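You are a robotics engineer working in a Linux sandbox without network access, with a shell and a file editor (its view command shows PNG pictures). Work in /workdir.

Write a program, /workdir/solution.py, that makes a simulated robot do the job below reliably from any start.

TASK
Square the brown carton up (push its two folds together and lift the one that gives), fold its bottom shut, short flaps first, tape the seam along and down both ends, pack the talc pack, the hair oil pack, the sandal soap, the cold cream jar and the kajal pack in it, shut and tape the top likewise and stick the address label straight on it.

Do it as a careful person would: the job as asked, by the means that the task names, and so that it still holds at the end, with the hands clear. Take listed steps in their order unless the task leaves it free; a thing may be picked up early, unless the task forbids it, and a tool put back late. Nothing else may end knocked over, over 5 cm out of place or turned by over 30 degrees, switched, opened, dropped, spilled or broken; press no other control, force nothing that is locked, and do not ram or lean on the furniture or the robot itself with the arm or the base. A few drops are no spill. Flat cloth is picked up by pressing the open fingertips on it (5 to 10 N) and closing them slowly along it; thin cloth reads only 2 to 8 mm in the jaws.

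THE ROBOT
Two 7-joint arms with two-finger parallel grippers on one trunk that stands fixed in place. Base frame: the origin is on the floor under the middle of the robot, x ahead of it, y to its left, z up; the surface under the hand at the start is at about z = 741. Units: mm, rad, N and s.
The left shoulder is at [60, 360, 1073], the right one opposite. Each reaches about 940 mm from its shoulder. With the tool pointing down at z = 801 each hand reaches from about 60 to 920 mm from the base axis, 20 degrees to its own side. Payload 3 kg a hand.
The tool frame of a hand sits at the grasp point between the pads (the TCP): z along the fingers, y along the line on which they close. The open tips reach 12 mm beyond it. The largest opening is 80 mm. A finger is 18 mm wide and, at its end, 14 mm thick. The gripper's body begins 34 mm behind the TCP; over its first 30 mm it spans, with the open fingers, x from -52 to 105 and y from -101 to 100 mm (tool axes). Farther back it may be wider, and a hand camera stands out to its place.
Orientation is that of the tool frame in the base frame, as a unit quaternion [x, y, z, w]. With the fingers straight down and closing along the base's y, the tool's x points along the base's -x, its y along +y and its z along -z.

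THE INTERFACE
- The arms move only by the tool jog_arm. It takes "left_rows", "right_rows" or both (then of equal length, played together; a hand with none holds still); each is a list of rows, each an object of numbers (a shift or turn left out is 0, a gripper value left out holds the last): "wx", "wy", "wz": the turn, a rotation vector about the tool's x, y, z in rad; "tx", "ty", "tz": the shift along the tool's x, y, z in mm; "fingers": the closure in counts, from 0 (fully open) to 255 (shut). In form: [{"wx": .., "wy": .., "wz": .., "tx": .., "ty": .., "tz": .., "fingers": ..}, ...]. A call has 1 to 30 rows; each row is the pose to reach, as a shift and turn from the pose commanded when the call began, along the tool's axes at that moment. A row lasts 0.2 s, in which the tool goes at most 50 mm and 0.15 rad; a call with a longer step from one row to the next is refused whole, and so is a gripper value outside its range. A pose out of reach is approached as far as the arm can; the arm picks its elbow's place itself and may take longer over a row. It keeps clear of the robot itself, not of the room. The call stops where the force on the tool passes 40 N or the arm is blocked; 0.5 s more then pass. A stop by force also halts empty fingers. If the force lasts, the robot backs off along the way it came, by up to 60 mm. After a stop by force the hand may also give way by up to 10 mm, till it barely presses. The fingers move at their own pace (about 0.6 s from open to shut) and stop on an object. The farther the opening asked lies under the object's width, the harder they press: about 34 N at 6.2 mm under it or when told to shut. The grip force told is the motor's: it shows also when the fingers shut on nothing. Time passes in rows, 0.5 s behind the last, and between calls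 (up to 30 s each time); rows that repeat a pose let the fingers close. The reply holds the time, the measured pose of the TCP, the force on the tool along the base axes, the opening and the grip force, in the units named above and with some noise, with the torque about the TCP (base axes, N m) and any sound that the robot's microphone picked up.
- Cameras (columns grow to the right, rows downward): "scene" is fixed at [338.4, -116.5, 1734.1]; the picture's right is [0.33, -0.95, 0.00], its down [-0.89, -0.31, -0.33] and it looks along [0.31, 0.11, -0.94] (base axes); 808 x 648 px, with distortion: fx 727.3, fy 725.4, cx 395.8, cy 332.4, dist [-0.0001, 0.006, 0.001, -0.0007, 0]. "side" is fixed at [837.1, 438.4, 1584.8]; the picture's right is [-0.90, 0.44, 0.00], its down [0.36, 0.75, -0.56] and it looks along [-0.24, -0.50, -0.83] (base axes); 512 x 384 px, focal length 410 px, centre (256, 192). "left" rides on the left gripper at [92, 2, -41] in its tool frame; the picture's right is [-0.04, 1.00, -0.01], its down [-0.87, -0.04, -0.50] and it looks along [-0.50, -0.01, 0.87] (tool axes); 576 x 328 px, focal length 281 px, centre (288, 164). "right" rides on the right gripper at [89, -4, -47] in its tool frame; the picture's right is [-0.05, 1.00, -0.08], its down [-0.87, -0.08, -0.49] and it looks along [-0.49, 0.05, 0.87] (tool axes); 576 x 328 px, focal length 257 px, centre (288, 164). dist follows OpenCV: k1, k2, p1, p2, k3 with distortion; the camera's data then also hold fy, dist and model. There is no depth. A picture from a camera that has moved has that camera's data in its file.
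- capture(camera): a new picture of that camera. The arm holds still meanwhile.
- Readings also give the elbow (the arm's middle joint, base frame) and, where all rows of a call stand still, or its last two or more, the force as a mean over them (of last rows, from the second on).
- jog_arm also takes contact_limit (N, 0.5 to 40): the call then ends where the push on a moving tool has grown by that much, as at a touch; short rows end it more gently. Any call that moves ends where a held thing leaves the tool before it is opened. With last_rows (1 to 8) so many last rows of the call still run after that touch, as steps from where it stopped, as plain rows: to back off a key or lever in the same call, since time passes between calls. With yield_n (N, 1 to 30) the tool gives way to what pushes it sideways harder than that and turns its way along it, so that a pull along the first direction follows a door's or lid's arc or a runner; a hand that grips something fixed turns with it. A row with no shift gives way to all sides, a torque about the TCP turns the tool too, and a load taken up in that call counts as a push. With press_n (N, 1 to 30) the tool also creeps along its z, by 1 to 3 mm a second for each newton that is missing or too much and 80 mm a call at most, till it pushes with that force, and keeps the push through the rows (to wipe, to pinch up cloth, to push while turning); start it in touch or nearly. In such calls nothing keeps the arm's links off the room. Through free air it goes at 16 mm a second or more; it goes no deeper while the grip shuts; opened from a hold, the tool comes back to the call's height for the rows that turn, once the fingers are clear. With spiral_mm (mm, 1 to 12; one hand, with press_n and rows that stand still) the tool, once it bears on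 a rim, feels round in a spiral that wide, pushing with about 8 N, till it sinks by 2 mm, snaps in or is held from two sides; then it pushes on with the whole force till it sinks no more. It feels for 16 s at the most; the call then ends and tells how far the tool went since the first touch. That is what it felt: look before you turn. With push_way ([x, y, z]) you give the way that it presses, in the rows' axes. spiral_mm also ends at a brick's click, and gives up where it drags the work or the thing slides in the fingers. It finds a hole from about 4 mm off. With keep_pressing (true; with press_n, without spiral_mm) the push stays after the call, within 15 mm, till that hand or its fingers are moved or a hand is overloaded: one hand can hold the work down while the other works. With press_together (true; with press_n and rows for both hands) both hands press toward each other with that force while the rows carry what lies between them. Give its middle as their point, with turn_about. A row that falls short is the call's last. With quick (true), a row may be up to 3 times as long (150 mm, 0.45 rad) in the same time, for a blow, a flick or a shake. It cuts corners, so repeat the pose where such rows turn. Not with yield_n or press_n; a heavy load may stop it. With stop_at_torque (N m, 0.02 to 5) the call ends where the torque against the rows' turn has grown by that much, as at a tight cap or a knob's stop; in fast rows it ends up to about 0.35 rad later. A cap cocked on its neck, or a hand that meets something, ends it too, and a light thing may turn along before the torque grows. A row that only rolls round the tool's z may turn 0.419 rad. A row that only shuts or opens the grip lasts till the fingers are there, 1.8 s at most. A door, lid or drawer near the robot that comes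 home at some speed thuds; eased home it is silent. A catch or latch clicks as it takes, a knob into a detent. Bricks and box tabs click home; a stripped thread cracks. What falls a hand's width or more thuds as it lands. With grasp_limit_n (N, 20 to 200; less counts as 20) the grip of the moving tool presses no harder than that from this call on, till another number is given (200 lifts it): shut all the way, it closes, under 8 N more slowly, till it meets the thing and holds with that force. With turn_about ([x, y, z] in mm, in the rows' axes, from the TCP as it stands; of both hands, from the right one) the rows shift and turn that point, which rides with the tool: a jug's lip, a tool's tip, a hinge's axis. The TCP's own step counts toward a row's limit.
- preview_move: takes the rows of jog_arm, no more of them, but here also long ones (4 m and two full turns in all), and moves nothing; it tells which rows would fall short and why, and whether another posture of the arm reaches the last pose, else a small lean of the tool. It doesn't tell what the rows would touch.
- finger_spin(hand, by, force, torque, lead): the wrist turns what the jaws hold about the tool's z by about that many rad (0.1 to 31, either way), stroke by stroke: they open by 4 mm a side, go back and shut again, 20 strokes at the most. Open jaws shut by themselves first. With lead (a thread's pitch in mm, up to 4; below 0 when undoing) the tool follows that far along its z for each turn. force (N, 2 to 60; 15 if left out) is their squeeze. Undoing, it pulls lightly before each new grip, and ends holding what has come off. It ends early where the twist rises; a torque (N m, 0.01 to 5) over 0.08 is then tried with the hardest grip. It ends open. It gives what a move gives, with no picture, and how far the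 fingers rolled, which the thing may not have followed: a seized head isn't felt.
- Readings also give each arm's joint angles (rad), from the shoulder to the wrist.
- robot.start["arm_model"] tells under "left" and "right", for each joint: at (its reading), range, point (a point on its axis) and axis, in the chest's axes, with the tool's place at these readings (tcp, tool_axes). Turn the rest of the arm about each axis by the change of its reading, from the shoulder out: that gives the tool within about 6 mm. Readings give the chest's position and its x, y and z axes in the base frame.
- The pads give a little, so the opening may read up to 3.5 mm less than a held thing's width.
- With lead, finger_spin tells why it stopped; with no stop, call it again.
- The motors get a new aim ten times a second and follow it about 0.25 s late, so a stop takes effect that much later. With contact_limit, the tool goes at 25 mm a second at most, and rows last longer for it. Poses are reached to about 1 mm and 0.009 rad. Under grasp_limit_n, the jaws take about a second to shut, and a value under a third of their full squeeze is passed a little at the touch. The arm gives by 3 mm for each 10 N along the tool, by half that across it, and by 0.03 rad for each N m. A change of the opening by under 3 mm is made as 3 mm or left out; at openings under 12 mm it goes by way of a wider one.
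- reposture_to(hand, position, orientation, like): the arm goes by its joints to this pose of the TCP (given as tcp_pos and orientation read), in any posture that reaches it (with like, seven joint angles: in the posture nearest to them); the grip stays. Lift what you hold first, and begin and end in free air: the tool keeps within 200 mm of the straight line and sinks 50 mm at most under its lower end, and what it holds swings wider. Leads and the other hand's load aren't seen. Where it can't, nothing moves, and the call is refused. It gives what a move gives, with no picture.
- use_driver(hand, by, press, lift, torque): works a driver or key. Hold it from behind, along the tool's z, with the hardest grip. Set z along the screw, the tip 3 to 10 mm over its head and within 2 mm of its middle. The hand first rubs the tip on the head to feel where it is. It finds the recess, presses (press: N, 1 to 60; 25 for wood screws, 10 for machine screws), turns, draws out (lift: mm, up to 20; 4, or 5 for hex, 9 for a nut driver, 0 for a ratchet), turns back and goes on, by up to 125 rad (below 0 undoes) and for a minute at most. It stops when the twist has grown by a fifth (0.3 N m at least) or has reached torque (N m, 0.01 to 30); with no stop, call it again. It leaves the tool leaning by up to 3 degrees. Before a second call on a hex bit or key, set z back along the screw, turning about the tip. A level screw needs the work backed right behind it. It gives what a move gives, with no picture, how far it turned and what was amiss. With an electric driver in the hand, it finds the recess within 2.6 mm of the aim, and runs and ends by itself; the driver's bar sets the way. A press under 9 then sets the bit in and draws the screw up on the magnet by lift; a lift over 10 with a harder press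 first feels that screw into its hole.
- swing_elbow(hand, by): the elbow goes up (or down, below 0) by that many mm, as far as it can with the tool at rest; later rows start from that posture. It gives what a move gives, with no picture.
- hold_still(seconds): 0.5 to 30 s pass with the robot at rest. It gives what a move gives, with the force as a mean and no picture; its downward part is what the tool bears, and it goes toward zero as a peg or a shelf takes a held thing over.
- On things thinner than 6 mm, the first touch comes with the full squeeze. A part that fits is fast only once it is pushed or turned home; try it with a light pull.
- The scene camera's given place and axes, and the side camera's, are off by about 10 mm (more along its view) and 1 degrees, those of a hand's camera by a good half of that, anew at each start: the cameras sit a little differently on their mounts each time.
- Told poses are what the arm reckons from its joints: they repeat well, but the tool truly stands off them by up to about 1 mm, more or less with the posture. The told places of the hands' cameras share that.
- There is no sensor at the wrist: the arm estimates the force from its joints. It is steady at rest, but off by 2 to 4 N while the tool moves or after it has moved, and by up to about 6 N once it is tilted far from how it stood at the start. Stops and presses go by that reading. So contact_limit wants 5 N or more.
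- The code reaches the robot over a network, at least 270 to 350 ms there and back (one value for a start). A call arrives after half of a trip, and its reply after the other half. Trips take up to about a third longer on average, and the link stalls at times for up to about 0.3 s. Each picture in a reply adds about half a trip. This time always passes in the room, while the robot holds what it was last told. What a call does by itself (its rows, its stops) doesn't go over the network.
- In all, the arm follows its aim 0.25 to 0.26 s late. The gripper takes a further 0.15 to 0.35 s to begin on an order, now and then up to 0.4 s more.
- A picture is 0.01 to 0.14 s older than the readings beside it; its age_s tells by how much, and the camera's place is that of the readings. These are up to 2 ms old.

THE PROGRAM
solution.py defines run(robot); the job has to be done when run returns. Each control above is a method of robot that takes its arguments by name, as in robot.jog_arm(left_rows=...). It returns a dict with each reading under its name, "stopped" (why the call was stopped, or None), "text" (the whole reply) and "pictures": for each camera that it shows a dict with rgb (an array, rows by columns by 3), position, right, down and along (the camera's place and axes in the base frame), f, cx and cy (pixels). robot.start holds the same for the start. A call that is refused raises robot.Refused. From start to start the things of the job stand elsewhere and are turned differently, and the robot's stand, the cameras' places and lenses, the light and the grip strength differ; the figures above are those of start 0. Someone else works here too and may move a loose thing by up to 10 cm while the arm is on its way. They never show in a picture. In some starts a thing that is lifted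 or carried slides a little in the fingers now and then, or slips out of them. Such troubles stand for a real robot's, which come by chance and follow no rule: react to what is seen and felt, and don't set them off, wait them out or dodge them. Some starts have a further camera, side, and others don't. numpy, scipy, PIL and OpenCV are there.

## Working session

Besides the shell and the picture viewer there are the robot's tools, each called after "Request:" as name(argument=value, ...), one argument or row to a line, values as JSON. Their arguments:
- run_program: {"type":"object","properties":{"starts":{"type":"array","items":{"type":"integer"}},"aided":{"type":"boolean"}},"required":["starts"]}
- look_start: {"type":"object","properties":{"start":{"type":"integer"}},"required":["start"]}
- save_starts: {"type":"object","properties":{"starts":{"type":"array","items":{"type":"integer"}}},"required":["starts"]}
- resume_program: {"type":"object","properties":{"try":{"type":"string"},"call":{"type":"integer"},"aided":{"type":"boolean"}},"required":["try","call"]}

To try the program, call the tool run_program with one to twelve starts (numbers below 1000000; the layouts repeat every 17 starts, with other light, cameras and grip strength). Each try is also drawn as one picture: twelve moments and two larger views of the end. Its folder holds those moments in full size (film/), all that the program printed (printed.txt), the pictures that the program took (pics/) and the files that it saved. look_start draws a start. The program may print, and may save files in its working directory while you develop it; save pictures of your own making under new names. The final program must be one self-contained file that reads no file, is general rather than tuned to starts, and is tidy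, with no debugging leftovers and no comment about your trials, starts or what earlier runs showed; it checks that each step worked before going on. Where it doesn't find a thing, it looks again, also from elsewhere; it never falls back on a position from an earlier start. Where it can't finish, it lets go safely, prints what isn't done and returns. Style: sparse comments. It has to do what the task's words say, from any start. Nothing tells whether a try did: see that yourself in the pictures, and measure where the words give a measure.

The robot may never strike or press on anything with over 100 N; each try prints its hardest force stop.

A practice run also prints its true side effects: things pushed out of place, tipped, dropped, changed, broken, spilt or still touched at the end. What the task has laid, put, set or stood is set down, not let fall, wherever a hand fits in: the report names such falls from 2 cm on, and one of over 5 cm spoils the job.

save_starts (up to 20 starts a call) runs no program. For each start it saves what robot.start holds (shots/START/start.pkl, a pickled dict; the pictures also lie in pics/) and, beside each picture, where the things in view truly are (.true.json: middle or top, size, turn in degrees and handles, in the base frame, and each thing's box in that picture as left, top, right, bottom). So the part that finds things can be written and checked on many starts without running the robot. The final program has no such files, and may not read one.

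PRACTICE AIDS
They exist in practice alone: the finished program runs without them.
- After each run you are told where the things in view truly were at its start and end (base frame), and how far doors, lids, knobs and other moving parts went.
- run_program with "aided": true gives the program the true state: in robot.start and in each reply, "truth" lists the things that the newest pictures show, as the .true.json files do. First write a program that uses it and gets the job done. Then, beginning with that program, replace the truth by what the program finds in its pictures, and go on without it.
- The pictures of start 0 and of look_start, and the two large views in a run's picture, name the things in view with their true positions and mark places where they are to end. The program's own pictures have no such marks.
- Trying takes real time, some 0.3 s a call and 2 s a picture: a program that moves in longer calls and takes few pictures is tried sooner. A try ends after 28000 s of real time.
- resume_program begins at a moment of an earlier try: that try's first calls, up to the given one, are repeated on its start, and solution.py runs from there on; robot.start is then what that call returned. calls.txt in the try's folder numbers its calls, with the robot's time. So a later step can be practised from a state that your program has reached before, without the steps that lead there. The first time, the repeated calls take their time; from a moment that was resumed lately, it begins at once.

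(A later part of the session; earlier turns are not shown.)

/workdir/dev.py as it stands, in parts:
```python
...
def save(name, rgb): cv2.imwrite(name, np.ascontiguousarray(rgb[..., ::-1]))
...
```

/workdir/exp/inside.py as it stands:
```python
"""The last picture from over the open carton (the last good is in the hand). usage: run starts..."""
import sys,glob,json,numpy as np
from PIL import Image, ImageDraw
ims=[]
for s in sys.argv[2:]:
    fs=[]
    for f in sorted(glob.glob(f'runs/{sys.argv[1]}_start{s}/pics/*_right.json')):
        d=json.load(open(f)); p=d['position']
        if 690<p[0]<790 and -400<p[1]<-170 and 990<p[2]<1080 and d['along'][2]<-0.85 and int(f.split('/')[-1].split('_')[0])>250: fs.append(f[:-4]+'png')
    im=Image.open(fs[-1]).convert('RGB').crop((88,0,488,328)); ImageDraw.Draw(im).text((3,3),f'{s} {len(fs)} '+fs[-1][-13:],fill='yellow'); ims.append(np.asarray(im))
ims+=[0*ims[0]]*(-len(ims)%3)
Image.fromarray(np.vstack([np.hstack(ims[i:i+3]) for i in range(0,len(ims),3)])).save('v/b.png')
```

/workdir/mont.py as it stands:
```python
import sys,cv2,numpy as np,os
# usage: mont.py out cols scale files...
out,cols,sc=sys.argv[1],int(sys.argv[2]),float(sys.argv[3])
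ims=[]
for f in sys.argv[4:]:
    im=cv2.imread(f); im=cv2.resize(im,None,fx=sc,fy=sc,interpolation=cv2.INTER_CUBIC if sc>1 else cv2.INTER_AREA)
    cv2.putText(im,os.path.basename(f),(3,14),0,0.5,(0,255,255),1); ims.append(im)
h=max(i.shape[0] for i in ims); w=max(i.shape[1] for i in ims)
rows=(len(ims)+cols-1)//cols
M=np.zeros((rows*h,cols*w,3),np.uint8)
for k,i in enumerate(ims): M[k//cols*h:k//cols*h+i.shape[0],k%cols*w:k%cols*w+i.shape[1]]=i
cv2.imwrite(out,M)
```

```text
truly, at the start (base frame, mm): brown carton middle [700.0, -268.0, 750.0], turned -95.0 degrees; talc pack middle [660.0, 11.0, 762.0], turned -129.0 degrees; brown carton inside top [658.0, -264.0, 827.0], turned -95.0 degrees; hair oil pack middle [567.0, -2.0, 765.0], turned 84.0 degrees; sandal soap middle [558.0, 145.0, 761.0], turned -151.0 degrees; cold cream jar middle [703.0, 192.0, 767.0], turned -105.0 degrees; kajal pack middle [803.0, -15.0, 758.0], turned 118.0 degrees; address label middle [795.0, 130.0, 823.0], turned -86.0 degrees; brown carton front bottom flap middle [614.0, -260.0, 750.0], turned to 0.0 degrees (shut 90.0, open 0.0); brown carton left bottom flap middle [621.0, -225.0, 756.0], turned to 0.0 degrees (shut 90.0, open 0.0); brown carton back bottom flap middle [600.0, -409.0, 759.0], turned to 0.0 degrees (shut 90.0, open 0.0); brown carton left wall middle [703.0, -233.0, 756.0], turned to 2.0 degrees (shut 90.0, open 0.0); label feeder middle [821.0, 132.0, 786.0], turned -86.0 degrees; brown carton back wall middle [686.0, -417.0, 759.0], turned to 178.0 degrees (shut 90.0, open 0.0); brown carton left top flap middle [785.0, -240.0, 756.0], turned to 0.0 degrees (shut 90.0, open 0.0); brown carton front top flap middle [786.0, -275.0, 750.0], turned to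 0.0 degrees (shut 90.0, open 0.0)
truly, at the end (base frame, mm): brown carton middle [654.0, -163.0, 798.0], turned -9.0 degrees; talc pack middle [714.0, -251.0, 770.0], turned -100.0 degrees; brown carton inside top [641.0, -239.0, 756.0], turned -9.0 degrees; hair oil pack middle [576.0, -216.0, 772.0], turned -102.0 degrees; sandal soap middle [639.0, -231.0, 765.0], turned -100.0 degrees; cold cream jar middle [639.0, -228.0, 796.0], turned -47.0 degrees; kajal pack middle [702.0, -246.0, 793.0], turned -100.0 degrees; address label middle [650.0, -207.0, 848.0], turned -99.0 degrees; brown carton back top flap middle [639.0, -278.0, 846.0], turned to 90.2 degrees (shut 90.0, open 0.0); brown carton left top flap middle [571.0, -227.0, 842.0], turned to 89.9 degrees (shut 90.0, open 0.0); brown carton back wall middle [633.0, -316.0, 798.0], turned to 91.4 degrees (shut 90.0, open 0.0); brown carton left wall middle [533.0, -222.0, 798.0], turned to 88.6 degrees (shut 90.0, open 0.0)
truly, parts that move: brown carton front bottom flap turns from 90 (shut) to 0 (open) degrees: 0 at the start, 0 to 90.3 on the way, 90 at the end; brown carton left bottom flap turns from 90 (shut) to 0 (open) degrees: 0 at the start, 0 to 102.3 on the way, 89.7 at the end; brown carton back bottom flap turns from 90 (shut) to 0 (open) degrees: 0 at the start, 0 to 90.3 on the way, 90 at the end; brown carton left wall turns from 90 (shut) to 0 (open) degrees: 2 at the start, 2 to 132.2 on the way, 88.6 at the end; brown carton back wall turns from 90 (shut) to 0 (open) degrees: 178 at the start, 47.8 to 178 on the way, 91.4 at the end; brown carton left top flap turns from 90 (shut) to 0 (open) degrees: 0 at the start, -34.3 to 103.1 on the way, 89.9 at the end; brown carton front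 top flap turns from 90 (shut) to 0 (open) degrees: 0 at the start, -35.2 to 90.3 on the way, 90.2 at the end; brown carton back top flap turns from 90 (shut) to 0 (open) degrees: 0 at the start, -44 to 90.3 on the way, 90.2 at the end
The parcel is packed, taped and labelled.

start 570: the program ran to its end; ended at 1770 s after 751 calls; force stops 0; side effects: none; picture: runs/143_start570/film.png
truly, at the start (base frame, mm): brown carton middle [776.0, -249.0, 747.0], turned -113.0 degrees; talc pack middle [752.0, 20.0, 760.0], turned 51.0 degrees; brown carton inside top [737.0, -232.0, 824.0], turned -113.0 degrees; hair oil pack middle [631.0, 12.0, 763.0], turned 12.0 degrees; sandal soap middle [868.0, -15.0, 758.0], turned -178.0 degrees; cold cream jar middle [755.0, -89.0, 763.0], turned 119.0 degrees; kajal pack middle [729.0, 224.0, 755.0], turned 92.0 degrees; address label middle [868.0, 95.0, 820.0], turned -69.0 degrees; label feeder middle [892.0, 104.0, 783.0], turned -69.0 degrees; brown carton back bottom flap middle [638.0, -354.0, 756.0], turned to 0.0 degrees (shut 90.0, open 0.0); brown carton right bottom flap middle [628.0, -388.0, 750.0], turned to -0.0 degrees (shut 90.0, open 0.0); brown carton front bottom flap middle [696.0, -215.0, 747.0], turned to 0.0 degrees (shut 90.0, open 0.0); brown carton back wall middle [718.0, -387.0, 756.0], turned to 178.0 degrees (shut 90.0, open 0.0); brown carton right wall middle [704.0, -420.0, 750.0], turned to 2.0 degrees (shut 90.0, open 0.0)
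truly, at the end (base frame, mm): brown carton middle [655.0, -163.0, 795.0], turned -9.0 degrees; talc pack middle [713.0, -249.0, 767.0], turned 80.0 degrees; brown carton inside top [643.0, -239.0, 753.0], turned -9.0 degrees; hair oil pack middle [574.0, -222.0, 770.0], turned 78.0 degrees; sandal soap middle [639.0, -225.0, 762.0], turned -99.0 degrees; cold cream jar middle [637.0, -229.0, 793.0], turned 141.0 degrees; kajal pack middle [702.0, -246.0, 791.0], turned 80.0 degrees; address label middle [647.0, -209.0, 845.0], turned -99.0 degrees; brown carton back top flap middle [637.0, -278.0, 843.0], turned to 90.2 degrees (shut 90.0, open 0.0); brown carton left top flap middle [570.0, -228.0, 840.0], turned to 89.9 degrees (shut 90.0, open 0.0); brown carton back wall middle [631.0, -315.0, 795.0], turned to 90.3 degrees (shut 90.0, open 0.0); brown carton left wall middle [532.0, -222.0, 795.0], turned to 89.7 degrees (shut 90.0, open 0.0)
truly, parts that move: brown carton back bottom flap turns from 90 (shut) to 0 (open) degrees: 0 at the start, 0 to 90.3 on the way, 90 at the end; brown carton right bottom flap turns from 90 (shut) to 0 (open) degrees: -0 at the start, -0 to 104.2 on the way, 89.7 at the end; brown carton front bottom flap turns from 90 (shut) to 0 (open) degrees: 0 at the start, 0 to 90.3 on the way, 90 at the end; brown carton back wall turns from 90 (shut) to 0 (open) degrees: 178 at the start, 47.2 to 178 on the way, 90.3 at the end; brown carton right wall turns from 90 (shut) to 0 (open) degrees: 2 at the start, 2 to 132.8 on the way, 89.7 at the end; brown carton left bottom flap turns from 90 (shut) to 0 (open) degrees: 0 at the start, 0 to 102.8 on the way, 89.7 at the end; brown carton left wall turns from 90 (shut) to 0 (open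) degrees: 2 at the start, 2 to 132.8 on the way, 89.7 at the end; brown carton left top flap turns from 90 (shut) to 0 (open) degrees: 0 at the start, -34.2 to 104.2 on the way, 89.9 at the end
Trying to square the carton up: the right hand has missed its hold.
The parcel is packed, taped and labelled.

start 571: the program ran to its end; ended at 1586 s after 712 calls; force stops 0; side effects: none; picture: runs/143_start571/film.png
truly, at the start (base frame, mm): brown carton middle [721.0, -199.0, 744.0], turned -64.0 degrees; talc pack middle [601.0, 55.0, 757.0], turned 178.0 degrees; brown carton inside top [683.0, -218.0, 820.0], turned -64.0 degrees; hair oil pack middle [744.0, 24.0, 760.0], turned -99.0 degrees; sandal soap middle [639.0, -43.0, 755.0], turned -102.0 degrees; cold cream jar middle [717.0, 139.0, 759.0], turned -98.0 degrees; kajal pack middle [878.0, 26.0, 752.0], turned -158.0 degrees; address label middle [817.0, 159.0, 817.0], turned -75.0 degrees; brown carton front bottom flap middle [643.0, -237.0, 744.0], turned to 0.0 degrees (shut 90.0, open 0.0); brown carton left bottom flap middle [631.0, -203.0, 750.0], turned to 0.0 degrees (shut 90.0, open 0.0); brown carton back bottom flap middle [707.0, -372.0, 753.0], turned to 0.0 degrees (shut 90.0, open 0.0); brown carton right bottom flap middle [726.0, -402.0, 746.0], turned to -0.0 degrees (shut 90.0, open 0.0); brown carton left wall middle [706.0, -168.0, 750.0], turned to 2.0 degrees (shut 90.0, open 0.0); brown carton back wall middle [785.0, -335.0, 753.0], turned to 178.0 degrees (shut 90.0, open 0.0); brown carton right wall middle [800.0, -367.0, 746.0], turned to 2.0 degrees (shut 90.0, open 0.0); label feeder middle [842.0, 166.0, 779.0], turned -75.0 degrees
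truly, at the end (base frame, mm): brown carton middle [658.0, -164.0, 792.0], turned -9.0 degrees; talc pack middle [717.0, -252.0, 764.0], turned -102.0 degrees; brown carton inside top [645.0, -239.0, 750.0], turned -9.0 degrees; hair oil pack middle [578.0, -214.0, 767.0], turned -102.0 degrees; sandal soap middle [641.0, -230.0, 759.0], turned 79.0 degrees; cold cream jar middle [639.0, -227.0, 789.0], turned -40.0 degrees; kajal pack middle [705.0, -248.0, 789.0], turned -101.0 degrees; address label middle [653.0, -208.0, 842.0], turned -99.0 degrees; brown carton back top flap middle [639.0, -278.0, 840.0], turned to 90.2 degrees (shut 90.0, open 0.0); brown carton left top flap middle [572.0, -227.0, 836.0], turned to 89.9 degrees (shut 90.0, open 0.0); brown carton back wall middle [633.0, -315.0, 792.0], turned to 90.2 degrees (shut 90.0, open 0.0); brown carton left wall middle [535.0, -221.0, 792.0], turned to 89.8 degrees (shut 90.0, open 0.0)
truly, parts that move: brown carton front bottom flap turns from 90 (shut) to 0 (open) degrees: 0 at the start, -1.5 to 90.3 on the way, 90 at the end; brown carton left bottom flap turns from 90 (shut) to 0 (open) degrees: 0 at the start, 0 to 101.2 on the way, 89.7 at the end; brown carton back bottom flap turns from 90 (shut) to 0 (open) degrees: 0 at the start, -1.4 to 90.3 on the way, 90 at the end; brown carton right bottom flap turns from 90 (shut) to 0 (open) degrees: -0 at the start, -0 to 102.6 on the way, 89.7 at the end; brown carton left wall turns from 90 (shut) to 0 (open) degrees: 2 at the start, 2 to 132.2 on the way, 89.8 at the end; brown carton back wall turns from 90 (shut) to 0 (open) degrees: 178 at the start, 47.8 to 178 on the way, 90.2 at the end; brown carton right wall turns from 90 (shut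) to 0 (open) degrees: 2 at the start, 2 to 132.2 on the way, 89.8 at the end; brown carton left top flap turns from 90 (shut) to 0 (open) degrees: 0 at the start, -33.5 to 101.8 on the way, 89.9 at the end
The parcel is packed, taped and labelled.

start 572: the program ran to its end; ended at 1644 s after 738 calls; force stops 0; side effects: none; picture: runs/143_start572/film.png
truly, at the start (base frame, mm): brown carton middle [766.0, -186.0, 735.0], turned -102.0 degrees; talc pack middle [652.0, 193.0, 749.0], turned -105.0 degrees; brown carton inside top [724.0, -178.0, 812.0], turned -102.0 degrees; hair oil pack middle [638.0, 47.0, 752.0], turned -121.0 degrees; sandal soap middle [746.0, 90.0, 748.0], turned -70.0 degrees; cold cream jar middle [760.0, 238.0, 751.0], turned 52.0 degrees; kajal pack middle [826.0, 2.0, 744.0], turned -104.0 degrees; address label middle [865.0, 155.0, 809.0], turned -71.0 degrees; brown carton back bottom flap middle [650.0, -315.0, 745.0], turned to 0.0 degrees (shut 90.0, open 0.0); brown carton front bottom flap middle [681.0, -169.0, 735.0], turned to 0.0 degrees (shut 90.0, open 0.0); brown carton left bottom flap middle [692.0, -135.0, 742.0], turned to 0.0 degrees (shut 90.0, open 0.0); brown carton back wall middle [735.0, -333.0, 745.0], turned to 178.0 degrees (shut 90.0, open 0.0); brown carton left wall middle [773.0, -152.0, 742.0], turned to 2.0 degrees (shut 90.0, open 0.0); brown carton back top flap middle [819.0, -351.0, 745.0], turned to 0.0 degrees (shut 90.0, open 0.0); brown carton front top flap middle [850.0, -204.0, 735.0], turned to 0.0 degrees (shut 90.0, open 0.0); brown carton left top flap middle [854.0, -169.0, 742.0], turned to 0.0 degrees (shut 90.0, open 0.0)
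truly, at the end (base frame, mm): brown carton middle [657.0, -165.0, 784.0], turned -9.0 degrees; talc pack middle [717.0, -251.0, 757.0], turned -102.0 degrees; brown carton inside top [644.0, -240.0, 742.0], turned -9.0 degrees; sandal soap middle [641.0, -229.0, 751.0], turned -101.0 degrees; cold cream jar middle [642.0, -227.0, 783.0], turned 109.0 degrees; kajal pack middle [702.0, -248.0, 782.0], turned -101.0 degrees; address label middle [650.0, -208.0, 834.0], turned -99.0 degrees; brown carton back top flap middle [638.0, -279.0, 832.0], turned to 90.1 degrees (shut 90.0, open 0.0); brown carton left top flap middle [572.0, -229.0, 828.0], turned to 89.9 degrees (shut 90.0, open 0.0); brown carton back wall middle [632.0, -316.0, 784.0], turned to 90.2 degrees (shut 90.0, open 0.0); brown carton left wall middle [534.0, -223.0, 784.0], turned to 89.8 degrees (shut 90.0, open 0.0); red tape gun middle [705.0, -614.0, 763.0], turned -55.0 degrees
truly, parts that move: brown carton back bottom flap turns from 90 (shut) to 0 (open) degrees: 0 at the start, -1.4 to 90.3 on the way, 90 at the end; brown carton front bottom flap turns from 90 (shut) to 0 (open) degrees: 0 at the start, -1.5 to 90.3 on the way, 90 at the end; brown carton left bottom flap turns from 90 (shut) to 0 (open) degrees: 0 at the start, 0 to 99.8 on the way, 89.7 at the end; brown carton back wall turns from 90 (shut) to 0 (open) degrees: 178 at the start, 47.5 to 178 on the way, 90.2 at the end; brown carton left wall turns from 90 (shut) to 0 (open) degrees: 2 at the start, 2 to 132.5 on the way, 89.8 at the end; brown carton back top flap turns from 90 (shut) to 0 (open) degrees: 0 at the start, -43.1 to 90.3 on the way, 90.1 at the end; brown carton front top flap turns from 90 (shut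) to 0 (open) degrees: 0 at the start, -34 to 90.3 on the way, 90.2 at the end; brown carton left top flap turns from 90 (shut) to 0 (open) degrees: 0 at the start, -33.6 to 99.8 on the way, 89.9 at the end
The parcel is packed, taped and labelled.

start 573: the program ran to its end; ended at 1736 s after 769 calls; force stops 0; side effects: none; picture: runs/143_start573/film.png
truly, at the start (base frame, mm): brown carton middle [722.0, -106.0, 745.0], turned -95.0 degrees; talc pack middle [668.0, 250.0, 758.0], turned -72.0 degrees; brown carton inside top [680.0, -102.0, 822.0], turned -95.0 degrees; hair oil pack middle [639.0, 86.0, 761.0], turned 152.0 degrees; sandal soap middle [910.0, 117.0, 757.0], turned 172.0 degrees; cold cream jar middle [918.0, 342.0, 761.0], turned -66.0 degrees; kajal pack middle [754.0, 139.0, 753.0], turned 89.0 degrees; address label middle [867.0, 223.0, 819.0], turned -87.0 degrees; brown carton back bottom flap middle [623.0, -248.0, 755.0], turned to 0.0 degrees (shut 90.0, open 0.0); brown carton back wall middle [709.0, -255.0, 755.0], turned to 178.0 degrees (shut 90.0, open 0.0); brown carton front bottom flap middle [636.0, -98.0, 745.0], turned to 0.0 degrees (shut 90.0, open 0.0); brown carton back top flap middle [795.0, -263.0, 755.0], turned to 0.0 degrees (shut 90.0, open 0.0); brown carton left bottom flap middle [643.0, -64.0, 752.0], turned to 0.0 degrees (shut 90.0, open 0.0); brown carton left wall middle [726.0, -71.0, 752.0], turned to 2.0 degrees (shut 90.0, open 0.0); brown carton front top flap middle [808.0, -114.0, 745.0], turned to 0.0 degrees (shut 90.0, open 0.0); brown carton left top flap middle [808.0, -79.0, 752.0], turned to 0.0 degrees (shut 90.0, open 0.0)
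truly, at the end (base frame, mm): brown carton middle [656.0, -164.0, 794.0], turned -9.0 degrees; talc pack middle [714.0, -252.0, 765.0], turned -100.0 degrees; brown carton inside top [643.0, -240.0, 752.0], turned -9.0 degrees; hair oil pack middle [575.0, -222.0, 768.0], turned -102.0 degrees; sandal soap middle [640.0, -235.0, 760.0], turned -101.0 degrees; cold cream jar middle [639.0, -227.0, 790.0], turned -29.0 degrees; kajal pack middle [701.0, -246.0, 789.0], turned 80.0 degrees; address label middle [651.0, -209.0, 844.0], turned -99.0 degrees; brown carton back top flap middle [638.0, -278.0, 842.0], turned to 90.2 degrees (shut 90.0, open 0.0); brown carton left top flap middle [571.0, -228.0, 838.0], turned to 89.9 degrees (shut 90.0, open 0.0); brown carton back wall middle [632.0, -316.0, 794.0], turned to 90.5 degrees (shut 90.0, open 0.0); brown carton left wall middle [534.0, -222.0, 794.0], turned to 89.5 degrees (shut 90.0, open 0.0)
truly, parts that move: brown carton back bottom flap turns from 90 (shut) to 0 (open) degrees: 0 at the start, -1.4 to 90.3 on the way, 90 at the end; brown carton back wall turns from 90 (shut) to 0 (open) degrees: 178 at the start, 48 to 178 on the way, 90.5 at the end; brown carton front bottom flap turns from 90 (shut) to 0 (open) degrees: 0 at the start, -1.5 to 90.3 on the way, 90 at the end; brown carton back top flap turns from 90 (shut) to 0 (open) degrees: 0 at the start, -44.7 to 90.3 on the way, 90.2 at the end; brown carton left bottom flap turns from 90 (shut) to 0 (open) degrees: 0 at the start, 0 to 100.1 on the way, 89.7 at the end; brown carton left wall turns from 90 (shut) to 0 (open) degrees: 2 at the start, 2 to 132 on the way, 89.5 at the end; brown carton front top flap turns from 90 (shut) to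 0 (open) degrees: 0 at the start, -35.3 to 90.3 on the way, 90.2 at the end; brown carton left top flap turns from 90 (shut) to 0 (open) degrees: 0 at the start, -33.7 to 102.3 on the way, 89.9 at the end
Trying to tape the bottom: what the right hand held has slipped out.
The parcel is packed, taped and labelled.

start 574: the program ran to its end; ended at 1593 s after 708 calls; force stops 0; side effects: none; picture: runs/143_start574/film.png
truly, at the start (base frame, mm): brown carton middle [754.0, -189.0, 735.0], turned -78.0 degrees; talc pack middle [846.0, -1.0, 747.0], turned -8.0 degrees; brown carton inside top [713.0, -197.0, 811.0], turned -78.0 degrees; hair oil pack middle [584.0, 14.0, 750.0], turned 125.0 degrees; sandal soap middle [597.0, 115.0, 746.0], turned 62.0 degrees; cold cream jar middle [683.0, 210.0, 751.0], turned -65.0 degrees; kajal pack middle [746.0, -17.0, 742.0], turned -84.0 degrees; address label middle [827.0, 122.0, 808.0], turned -84.0 degrees; brown carton back bottom flap middle [701.0, -353.0, 744.0], turned to 0.0 degrees (shut 90.0, open 0.0); brown carton front bottom flap middle [670.0, -207.0, 735.0], turned to 0.0 degrees (shut 90.0, open 0.0); brown carton left bottom flap middle [666.0, -171.0, 741.0], turned to 0.0 degrees (shut 90.0, open 0.0); brown carton back wall middle [785.0, -335.0, 744.0], turned to 178.0 degrees (shut 90.0, open 0.0); brown carton left wall middle [747.0, -154.0, 741.0], turned to 2.0 degrees (shut 90.0, open 0.0); label feeder middle [853.0, 125.0, 770.0], turned -84.0 degrees; brown carton back top flap middle [870.0, -318.0, 744.0], turned to 0.0 degrees (shut 90.0, open 0.0); brown carton front top flap middle [839.0, -171.0, 735.0], turned to 0.0 degrees (shut 90.0, open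 0.0)
truly, at the end (base frame, mm): brown carton middle [659.0, -164.0, 783.0], turned -9.0 degrees; talc pack middle [717.0, -249.0, 754.0], turned 79.0 degrees; brown carton inside top [647.0, -240.0, 741.0], turned -9.0 degrees; cold cream jar middle [642.0, -227.0, 780.0], turned -27.0 degrees; kajal pack middle [704.0, -246.0, 778.0], turned 79.0 degrees; address label middle [652.0, -207.0, 833.0], turned -99.0 degrees; brown carton back top flap middle [641.0, -278.0, 831.0], turned to 90.2 degrees (shut 90.0, open 0.0); brown carton left top flap middle [574.0, -228.0, 827.0], turned to 89.9 degrees (shut 90.0, open 0.0); brown carton back wall middle [636.0, -316.0, 783.0], turned to 90.2 degrees (shut 90.0, open 0.0); brown carton left wall middle [537.0, -223.0, 783.0], turned to 89.8 degrees (shut 90.0, open 0.0); rack shelf middle [531.0, 809.0, 740.0], turned -84.0 degrees
truly, parts that move: brown carton back bottom flap turns from 90 (shut) to 0 (open) degrees: 0 at the start, -1.5 to 90.3 on the way, 90 at the end; brown carton front bottom flap turns from 90 (shut) to 0 (open) degrees: 0 at the start, -1.5 to 90.3 on the way, 90 at the end; brown carton left bottom flap turns from 90 (shut) to 0 (open) degrees: 0 at the start, 0 to 104.7 on the way, 89.7 at the end; brown carton back wall turns from 90 (shut) to 0 (open) degrees: 178 at the start, 48.2 to 178 on the way, 90.2 at the end; brown carton left wall turns from 90 (shut) to 0 (open) degrees: 2 at the start, 2 to 131.8 on the way, 89.8 at the end; brown carton back top flap turns from 90 (shut) to 0 (open) degrees: 0 at the start, -43.7 to 90.3 on the way, 90.2 at the end; brown carton front top flap turns from 90 (shut) to 0 (open) degrees: 0 at the start, -34.7 to 90.3 on the way, 90.2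 at the end; brown carton left top flap turns from 90 (shut) to 0 (open) degrees: 0 at the start, -33.9 to 101.6 on the way, 89.9 at the end
Trying to square the carton up: the right hand is stopped short of the kajal pack.
The parcel is packed, taped and labelled.

start 575: the program ran to its end; ended at 1742 s after 759 calls; force stops 0; side effects: none; picture: runs/143_start575/film.png
truly, at the start (base frame, mm): brown carton middle [717.0, -241.0, 734.0], turned -99.0 degrees; talc pack middle [871.0, -22.0, 749.0], turned 4.0 degrees; brown carton inside top [675.0, -234.0, 811.0], turned -99.0 degrees; hair oil pack middle [681.0, -21.0, 752.0], turned 75.0 degrees; sandal soap middle [763.0, -19.0, 747.0], turned -100.0 degrees; cold cream jar middle [623.0, 105.0, 750.0], turned -47.0 degrees; kajal pack middle [699.0, 149.0, 743.0], turned 87.0 degrees; address label middle [790.0, 111.0, 808.0], turned -88.0 degrees; brown carton back bottom flap middle [608.0, -374.0, 743.0], turned to 0.0 degrees (shut 90.0, open 0.0); brown carton right bottom flap middle [606.0, -410.0, 737.0], turned to -0.0 degrees (shut 90.0, open 0.0); brown carton back wall middle [693.0, -388.0, 743.0], turned to 178.0 degrees (shut 90.0, open 0.0); brown carton front bottom flap middle [632.0, -227.0, 734.0], turned to 0.0 degrees (shut 90.0, open 0.0); brown carton right wall middle [687.0, -423.0, 737.0], turned to 2.0 degrees (shut 90.0, open 0.0); brown carton left bottom flap middle [641.0, -193.0, 741.0], turned to 0.0 degrees (shut 90.0, open 0.0); brown carton left wall middle [723.0, -206.0, 741.0], turned to 2.0 degrees (shut 90.0, open 0.0); brown carton back top flap middle [778.0, -402.0, 743.0], turned to 0.0 degrees (shut 90.0, open 0.0)
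truly, at the end (base frame, mm): brown carton middle [658.0, -164.0, 782.0], turned -9.0 degrees; talc pack middle [718.0, -250.0, 756.0], turned 78.0 degrees; brown carton inside top [646.0, -239.0, 740.0], turned -9.0 degrees; hair oil pack middle [576.0, -217.0, 759.0], turned 79.0 degrees; sandal soap middle [643.0, -230.0, 750.0], turned -100.0 degrees; cold cream jar middle [640.0, -226.0, 782.0], turned 31.0 degrees; kajal pack middle [708.0, -247.0, 782.0], turned -105.0 degrees; address label middle [650.0, -210.0, 832.0], turned -99.0 degrees; brown carton back top flap middle [640.0, -278.0, 830.0], turned to 90.2 degrees (shut 90.0, open 0.0); brown carton left top flap middle [573.0, -228.0, 827.0], turned to 89.9 degrees (shut 90.0, open 0.0); brown carton back wall middle [634.0, -315.0, 782.0], turned to 90.3 degrees (shut 90.0, open 0.0); brown carton left wall middle [536.0, -222.0, 782.0], turned to 89.7 degrees (shut 90.0, open 0.0)
truly, parts that move: brown carton back bottom flap turns from 90 (shut) to 0 (open) degrees: 0 at the start, -1.4 to 90.3 on the way, 90 at the end; brown carton right bottom flap turns from 90 (shut) to 0 (open) degrees: -0 at the start, -0 to 99.1 on the way, 89.7 at the end; brown carton back wall turns from 90 (shut) to 0 (open) degrees: 178 at the start, 47.8 to 178 on the way, 90.3 at the end; brown carton front bottom flap turns from 90 (shut) to 0 (open) degrees: 0 at the start, -1.5 to 90.3 on the way, 90 at the end; brown carton right wall turns from 90 (shut) to 0 (open) degrees: 2 at the start, 2 to 132.2 on the way, 89.7 at the end; brown carton left bottom flap turns from 90 (shut) to 0 (open) degrees: 0 at the start, 0 to 100 on the way, 89.7 at the end; brown carton left wall turns from 90 (shut) to 0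 (open) degrees: 2 at the start, 2 to 101.3 on the way, 89.7 at the end; brown carton back top flap turns from 90 (shut) to 0 (open) degrees: 0 at the start, -44.4 to 90.3 on the way, 90.2 at the end
The parcel is packed, taped and labelled.

start 577: the program ran to its end; ended at 1588 s after 700 calls; force stops 0; side effects: none; picture: runs/143_start577/film.png
truly, at the start (base frame, mm): brown carton middle [713.0, -111.0, 741.0], turned -94.0 degrees; talc pack middle [845.0, 101.0, 754.0], turned 51.0 degrees; brown carton inside top [671.0, -108.0, 818.0], turned -94.0 degrees; hair oil pack middle [723.0, 94.0, 757.0], turned -94.0 degrees; sandal soap middle [644.0, 115.0, 752.0], turned -86.0 degrees; cold cream jar middle [572.0, 238.0, 757.0], turned 158.0 degrees; kajal pack middle [550.0, 136.0, 749.0], turned -165.0 degrees; address label middle [755.0, 240.0, 815.0], turned -73.0 degrees; brown carton back bottom flap middle [616.0, -254.0, 750.0], turned to 0.0 degrees (shut 90.0, open 0.0); brown carton right bottom flap middle [617.0, -289.0, 744.0], turned to -0.0 degrees (shut 90.0, open 0.0); brown carton back wall middle [702.0, -261.0, 750.0], turned to 178.0 degrees (shut 90.0, open 0.0); brown carton front bottom flap middle [627.0, -105.0, 741.0], turned to 0.0 degrees (shut 90.0, open 0.0); brown carton left bottom flap middle [634.0, -70.0, 748.0], turned to 0.0 degrees (shut 90.0, open 0.0); brown carton right wall middle [699.0, -296.0, 744.0], turned to 2.0 degrees (shut 90.0, open 0.0); brown carton left wall middle [716.0, -76.0, 748.0], turned to 2.0 degrees (shut 90.0, open 0.0); brown carton back top flap middle [788.0, -267.0, 750.0], turned to 0.0 degrees (shut 90.0, open 0.0)
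truly, at the end (base frame, mm): brown carton middle [654.0, -163.0, 789.0], turned -9.0 degrees; talc pack middle [714.0, -250.0, 761.0], turned 79.0 degrees; brown carton inside top [642.0, -239.0, 747.0], turned -9.0 degrees; hair oil pack middle [575.0, -217.0, 764.0], turned -101.0 degrees; kajal pack middle [703.0, -247.0, 785.0], turned -100.0 degrees; address label middle [649.0, -207.0, 839.0], turned -99.0 degrees; brown carton back top flap middle [638.0, -278.0, 837.0], turned to 90.2 degrees (shut 90.0, open 0.0); brown carton left top flap middle [570.0, -228.0, 834.0], turned to 89.9 degrees (shut 90.0, open 0.0); brown carton back wall middle [632.0, -315.0, 789.0], turned to 90.7 degrees (shut 90.0, open 0.0); brown carton left wall middle [532.0, -222.0, 789.0], turned to 89.3 degrees (shut 90.0, open 0.0); red tape gun middle [731.0, -469.0, 768.0], turned -36.0 degrees
truly, parts that move: brown carton back bottom flap turns from 90 (shut) to 0 (open) degrees: 0 at the start, -1.5 to 90.3 on the way, 90 at the end; brown carton right bottom flap turns from 90 (shut) to 0 (open) degrees: -0 at the start, -0 to 103.2 on the way, 89.7 at the end; brown carton back wall turns from 90 (shut) to 0 (open) degrees: 178 at the start, 47.8 to 178 on the way, 90.7 at the end; brown carton front bottom flap turns from 90 (shut) to 0 (open) degrees: 0 at the start, -1.2 to 90.3 on the way, 90 at the end; brown carton left bottom flap turns from 90 (shut) to 0 (open) degrees: 0 at the start, 0 to 101.5 on the way, 89.7 at the end; brown carton right wall turns from 90 (shut) to 0 (open) degrees: 2 at the start, 2 to 132.2 on the way, 89.3 at the end; brown carton left wall turns from 90 (shut) to 0 (open) degrees: 2 at the start, 2 to 100.8 on the way, 89.3 at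 the end; brown carton back top flap turns from 90 (shut) to 0 (open) degrees: 0 at the start, -44.4 to 90.3 on the way, 90.2 at the end
The parcel is packed, taped and labelled.

start 578: the program ran to its end; ended at 1513 s after 667 calls; force stops 0; side effects: none; picture: runs/143_start578/film.png
truly, at the start (base frame, mm): brown carton middle [653.0, -157.0, 743.0], turned -77.0 degrees; talc pack middle [709.0, 51.0, 756.0], turned -160.0 degrees; brown carton inside top [612.0, -167.0, 820.0], turned -77.0 degrees; hair oil pack middle [850.0, 20.0, 759.0], turned 152.0 degrees; sandal soap middle [587.0, 30.0, 754.0], turned -2.0 degrees; cold cream jar middle [589.0, 223.0, 757.0], turned 78.0 degrees; kajal pack middle [625.0, 121.0, 751.0], turned 98.0 degrees; address label middle [821.0, 179.0, 816.0], turned -95.0 degrees; brown carton back bottom flap middle [603.0, -323.0, 752.0], turned to 0.0 degrees (shut 90.0, open 0.0); brown carton back wall middle [687.0, -303.0, 752.0], turned to 178.0 degrees (shut 90.0, open 0.0); brown carton back top flap middle [771.0, -283.0, 752.0], turned to 0.0 degrees (shut 90.0, open 0.0); brown carton front bottom flap middle [569.0, -177.0, 743.0], turned to 0.0 degrees (shut 90.0, open 0.0); brown carton left bottom flap middle [565.0, -142.0, 750.0], turned to 0.0 degrees (shut 90.0, open 0.0); brown carton left wall middle [645.0, -123.0, 750.0], turned to 2.0 degrees (shut 90.0, open 0.0); brown carton front top flap middle [737.0, -137.0, 743.0], turned to 0.0 degrees (shut 90.0, open 0.0); brown carton left top flap middle [725.0, -104.0, 750.0], turned to 0.0 degrees (shut 90.0, open 0.0)
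truly, at the end (base frame, mm): brown carton middle [654.0, -163.0, 791.0], turned -9.0 degrees; talc pack middle [710.0, -249.0, 763.0], turned -100.0 degrees; brown carton inside top [643.0, -239.0, 749.0], turned -9.0 degrees; hair oil pack middle [573.0, -217.0, 766.0], turned -101.0 degrees; sandal soap middle [639.0, -229.0, 758.0], turned 80.0 degrees; cold cream jar middle [636.0, -228.0, 787.0], turned 118.0 degrees; kajal pack middle [701.0, -247.0, 787.0], turned 80.0 degrees; address label middle [649.0, -208.0, 841.0], turned -98.0 degrees; brown carton back top flap middle [638.0, -278.0, 839.0], turned to 90.2 degrees (shut 90.0, open 0.0); brown carton left top flap middle [570.0, -228.0, 836.0], turned to 89.9 degrees (shut 90.0, open 0.0); brown carton back wall middle [632.0, -315.0, 791.0], turned to 90.5 degrees (shut 90.0, open 0.0); brown carton left wall middle [533.0, -223.0, 791.0], turned to 89.5 degrees (shut 90.0, open 0.0)
truly, parts that move: brown carton back bottom flap turns from 90 (shut) to 0 (open) degrees: 0 at the start, -1.4 to 90.3 on the way, 90 at the end; brown carton back wall turns from 90 (shut) to 0 (open) degrees: 178 at the start, 47.8 to 178 on the way, 90.5 at the end; brown carton back top flap turns from 90 (shut) to 0 (open) degrees: 0 at the start, -44.5 to 90.3 on the way, 90.2 at the end; brown carton front bottom flap turns from 90 (shut) to 0 (open) degrees: 0 at the start, -1.5 to 90.3 on the way, 90 at the end; brown carton left bottom flap turns from 90 (shut) to 0 (open) degrees: 0 at the start, 0 to 101.2 on the way, 89.7 at the end; brown carton left wall turns from 90 (shut) to 0 (open) degrees: 2 at the start, 2 to 132.2 on the way, 89.5 at the end; brown carton front top flap turns from 90 (shut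) to 0 (open) degrees: 0 at the start, -35.1 to 90.3 on the way, 90.2 at the end; brown carton left top flap turns from 90 (shut) to 0 (open) degrees: 0 at the start, -33.8 to 105.1 on the way, 89.9 at the end
The parcel is packed, taped and labelled.
```

```bash
cd /workdir; cat exp/ends.py | head -12; python exp/ends.py 143; python exp/inside.py 143 572 574 577
```

```text
import sys,glob,json,re,os
import numpy as np
from PIL import Image, ImageDraw
rows=[]
for d in sorted(glob.glob('runs/%s_start*'%sys.argv[1])):
    f=sorted(glob.glob(d+'/film/*.png'))[-1]
    im=Image.open(f).convert('RGB'); a=np.asarray(im).astype(int)
    f0=sorted(glob.glob(d+'/film/*.png'))[0]
    rows.append((d,im,Image.open(f0).convert('RGB')))
W=404;H=324
out=Image.new('RGB',(W*4,H*((len(rows)+3)//4)))
for i,(d,im,im0) in enumerate(rows):
```

View /workdir/v/a.png

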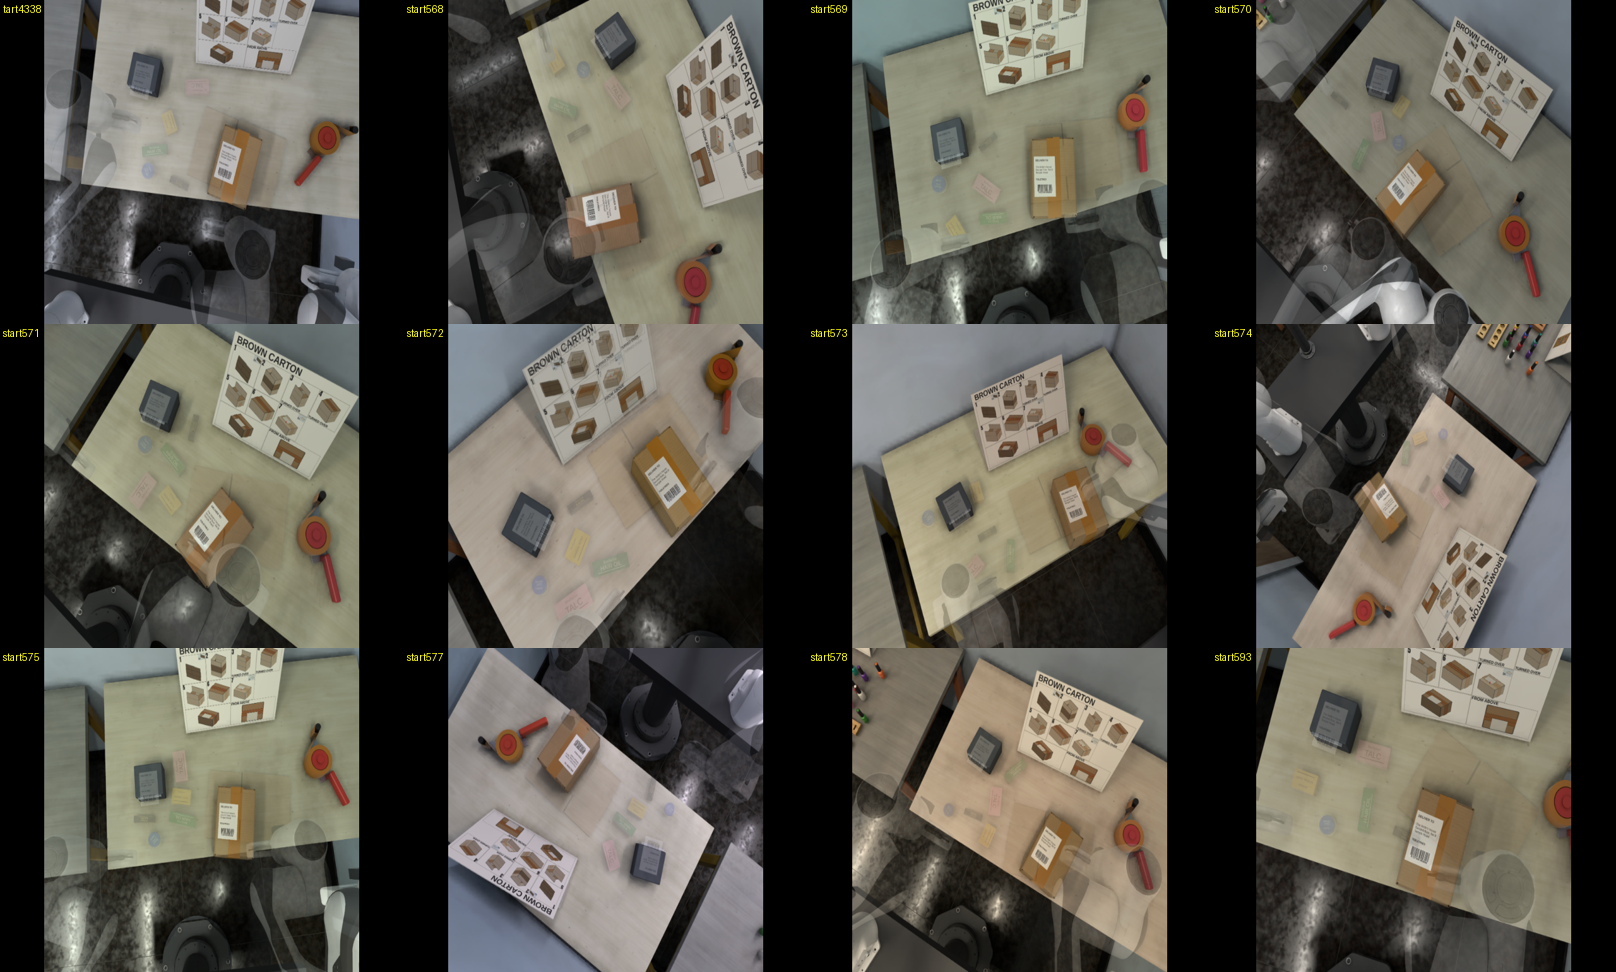

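View /workdir/v/b.png

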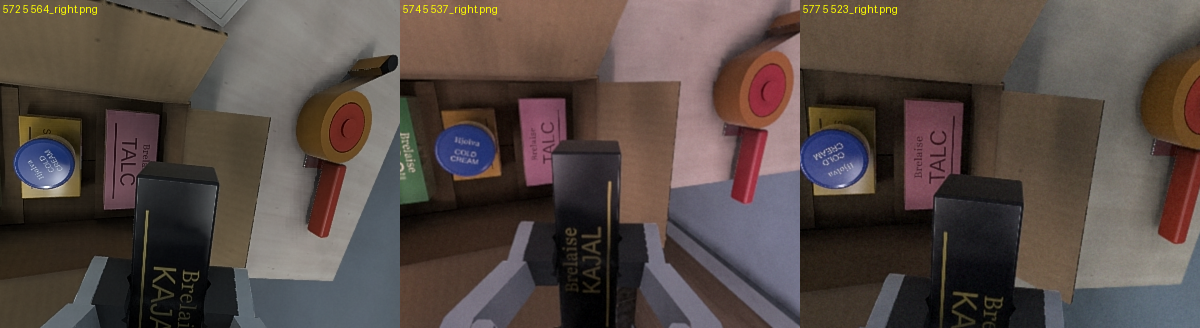

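```bash
cd /workdir && cat > exp/walls.py <<'E'
"""The two pictures of the end walls after the top is folded: they show the bottom strip's ends."""
import sys,glob,json,numpy as np
from PIL import Image, ImageDraw
ims=[]
for d in sorted(glob.glob(f'runs/{sys.argv[1]}_start*')):
    fs=sorted(glob.glob(d+'/pics/*.json'),key=lambda f:int(f.split('/')[-1].split('_')[0]))
    left=[f for f in fs if f.endswith('left.json')]
    k=int(sys.argv[2]); f=left[k]
    for g in (f,fs[fs.index(f)+1]):
        im=Image.open(g[:-4]+'png').convert('RGB').crop((158,90,418,328)); im=im.point(lambda v:min(255,int(v*1.6)))
        ImageDraw.Draw(im).text((3,3),d.split('start')[1]+' '+g.split('/')[-1][:-5],fill='yellow'); ims.append(np.asarray(im))
Image.fromarray(np.vstack([np.hstack(ims[i:i+6]) for i in range(0,len(ims),6)])).save('v/a.png')
E
python exp/walls.py 143 -5; python mont.py v/b.png 1 1.0 runs/143_start572/pics/564_right.png
```

```text
(no output)
```

View /workdir/v/a.png

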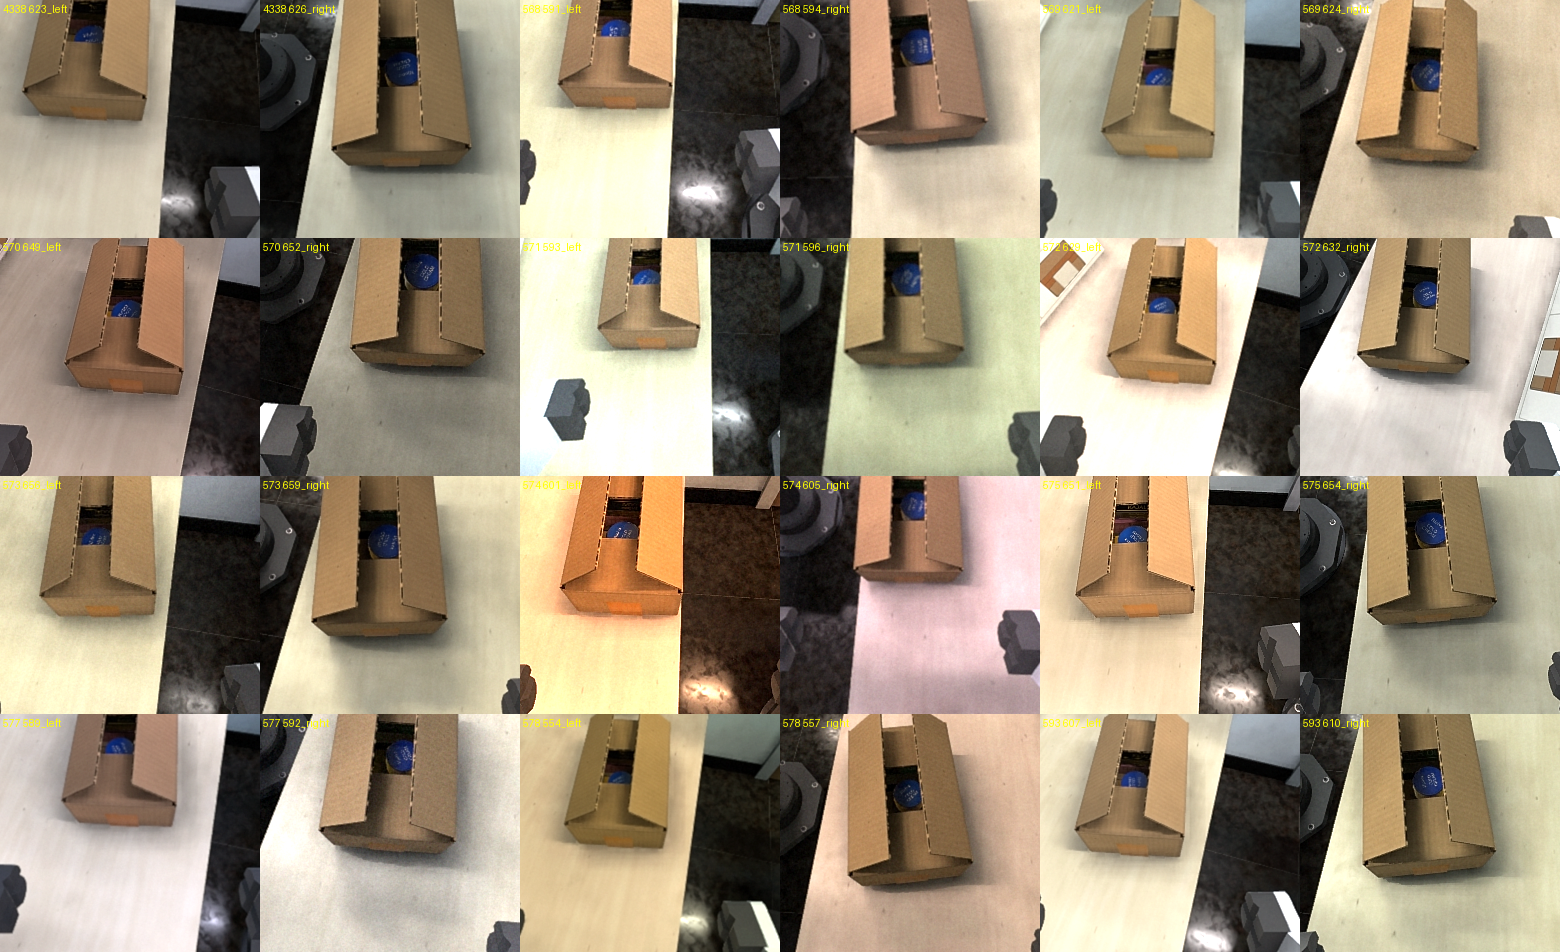

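View /workdir/v/b.png

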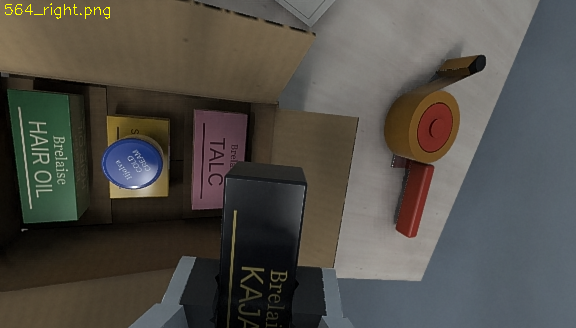

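```bash
cd /workdir; cmp solution.py runs/143_start578/solution.py && cmp solution.py v/final_143.py && echo same; grep -n "open(\|pickle\|truth\|DEBUG\|imwrite\|imread\|sleep\|print(" solution.py | cut -c1-150; grep -n "#" solution.py | grep -v -- "-----" | cut -c1-170; python - <<'E'
import ast,re
s=open('solution.py').read(); t=ast.parse(s)
names=[n.name for n in ast.walk(t) if isinstance(n,(ast.FunctionDef,ast.ClassDef))]+[x.id for n in t.body if isinstance(n,ast.Assign) for tg in n.targets for x in ast.walk(tg) if isinstance(x,ast.Name)]
print('unused:',[n for n in set(names) if len(re.findall(r'\b'+n+r'\b',s))<2], 'longest line',max(map(len,s.splitlines())))
E
grep -n "STRIP\|laid" src/f_tape.py | cut -c1-170
```

```text
same
629:    def footprint(self):
1210:            points = spot.footprint()
1256:        least, far = min(clearance(thing.footprint(), others), 9) - 1, max(thing.footprint()[:, 0].max(), FARTHEST)
1262:                swept = [Block(T, thing.size).footprint() for T in way]
1319:                if clearance(np.vstack(swept + [Block(T, thing.size).footprint() for T in way]), self.plan.others(name)) > 10:
1357:            if clearance(self.loose[other].footprint(), [around]) < 0 and self.move(other, barred + [around]):
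1363:            inside = [n for n, b in self.loose.items() if clearance(b.footprint(), zone) < 0]
1899:                print(f"Letting go: {trouble}.")
1911:                print(f"Trying to {what}: {trouble}.")
1920:        print("Not done: " + "; ".join(self.amiss) + "." if self.amiss else "The parcel is packed, taped and labelled.")
374:# A colour is log(red / green) + 1j * log(blue / green), counted from the table's.
639:# A carton's frame lies on the table under its middle, y along its length. Lying, its opening faces along x.
766:            # The right finger has to bear on the upper layer alone: lower, the carton lifts as a plate; higher, it slips.
950:# Its frame lies in the middle of the handle, x toward the head, z up as it lies.
958:STRIP = 18  # The tape is heard to rip once for each 19 mm.
1114:            if self.laid == k:  # Two rips may sound as one.
unused: [] longest line 140
12:STRIP = 18  # The tape is heard to rip once for each 19 mm.
44:        self.laid = 0
70:        raise Failed("the tape gun doesn't stay where it is laid")
73:        """Takes a fallen gun lightly by its handle's end, so that it hangs and can be laid down any way round."""
144:        arms, before, longer = self.arms, self.laid, 0
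152:                self.laid += arms.heard.count("rip")
158:                enough = min(self.laid, k) + 1
162:                        self.laid = before
163:                    if self.laid >= enough:
166:                print(f" {station:.0f}:{trial:.0f}:{self.laid}", end="")  # DEBUG
167:                if self.laid < k:
169:            if self.laid == k:  # Two rips may sound as one.
171:            self.laid = max(k + 1, before)
```

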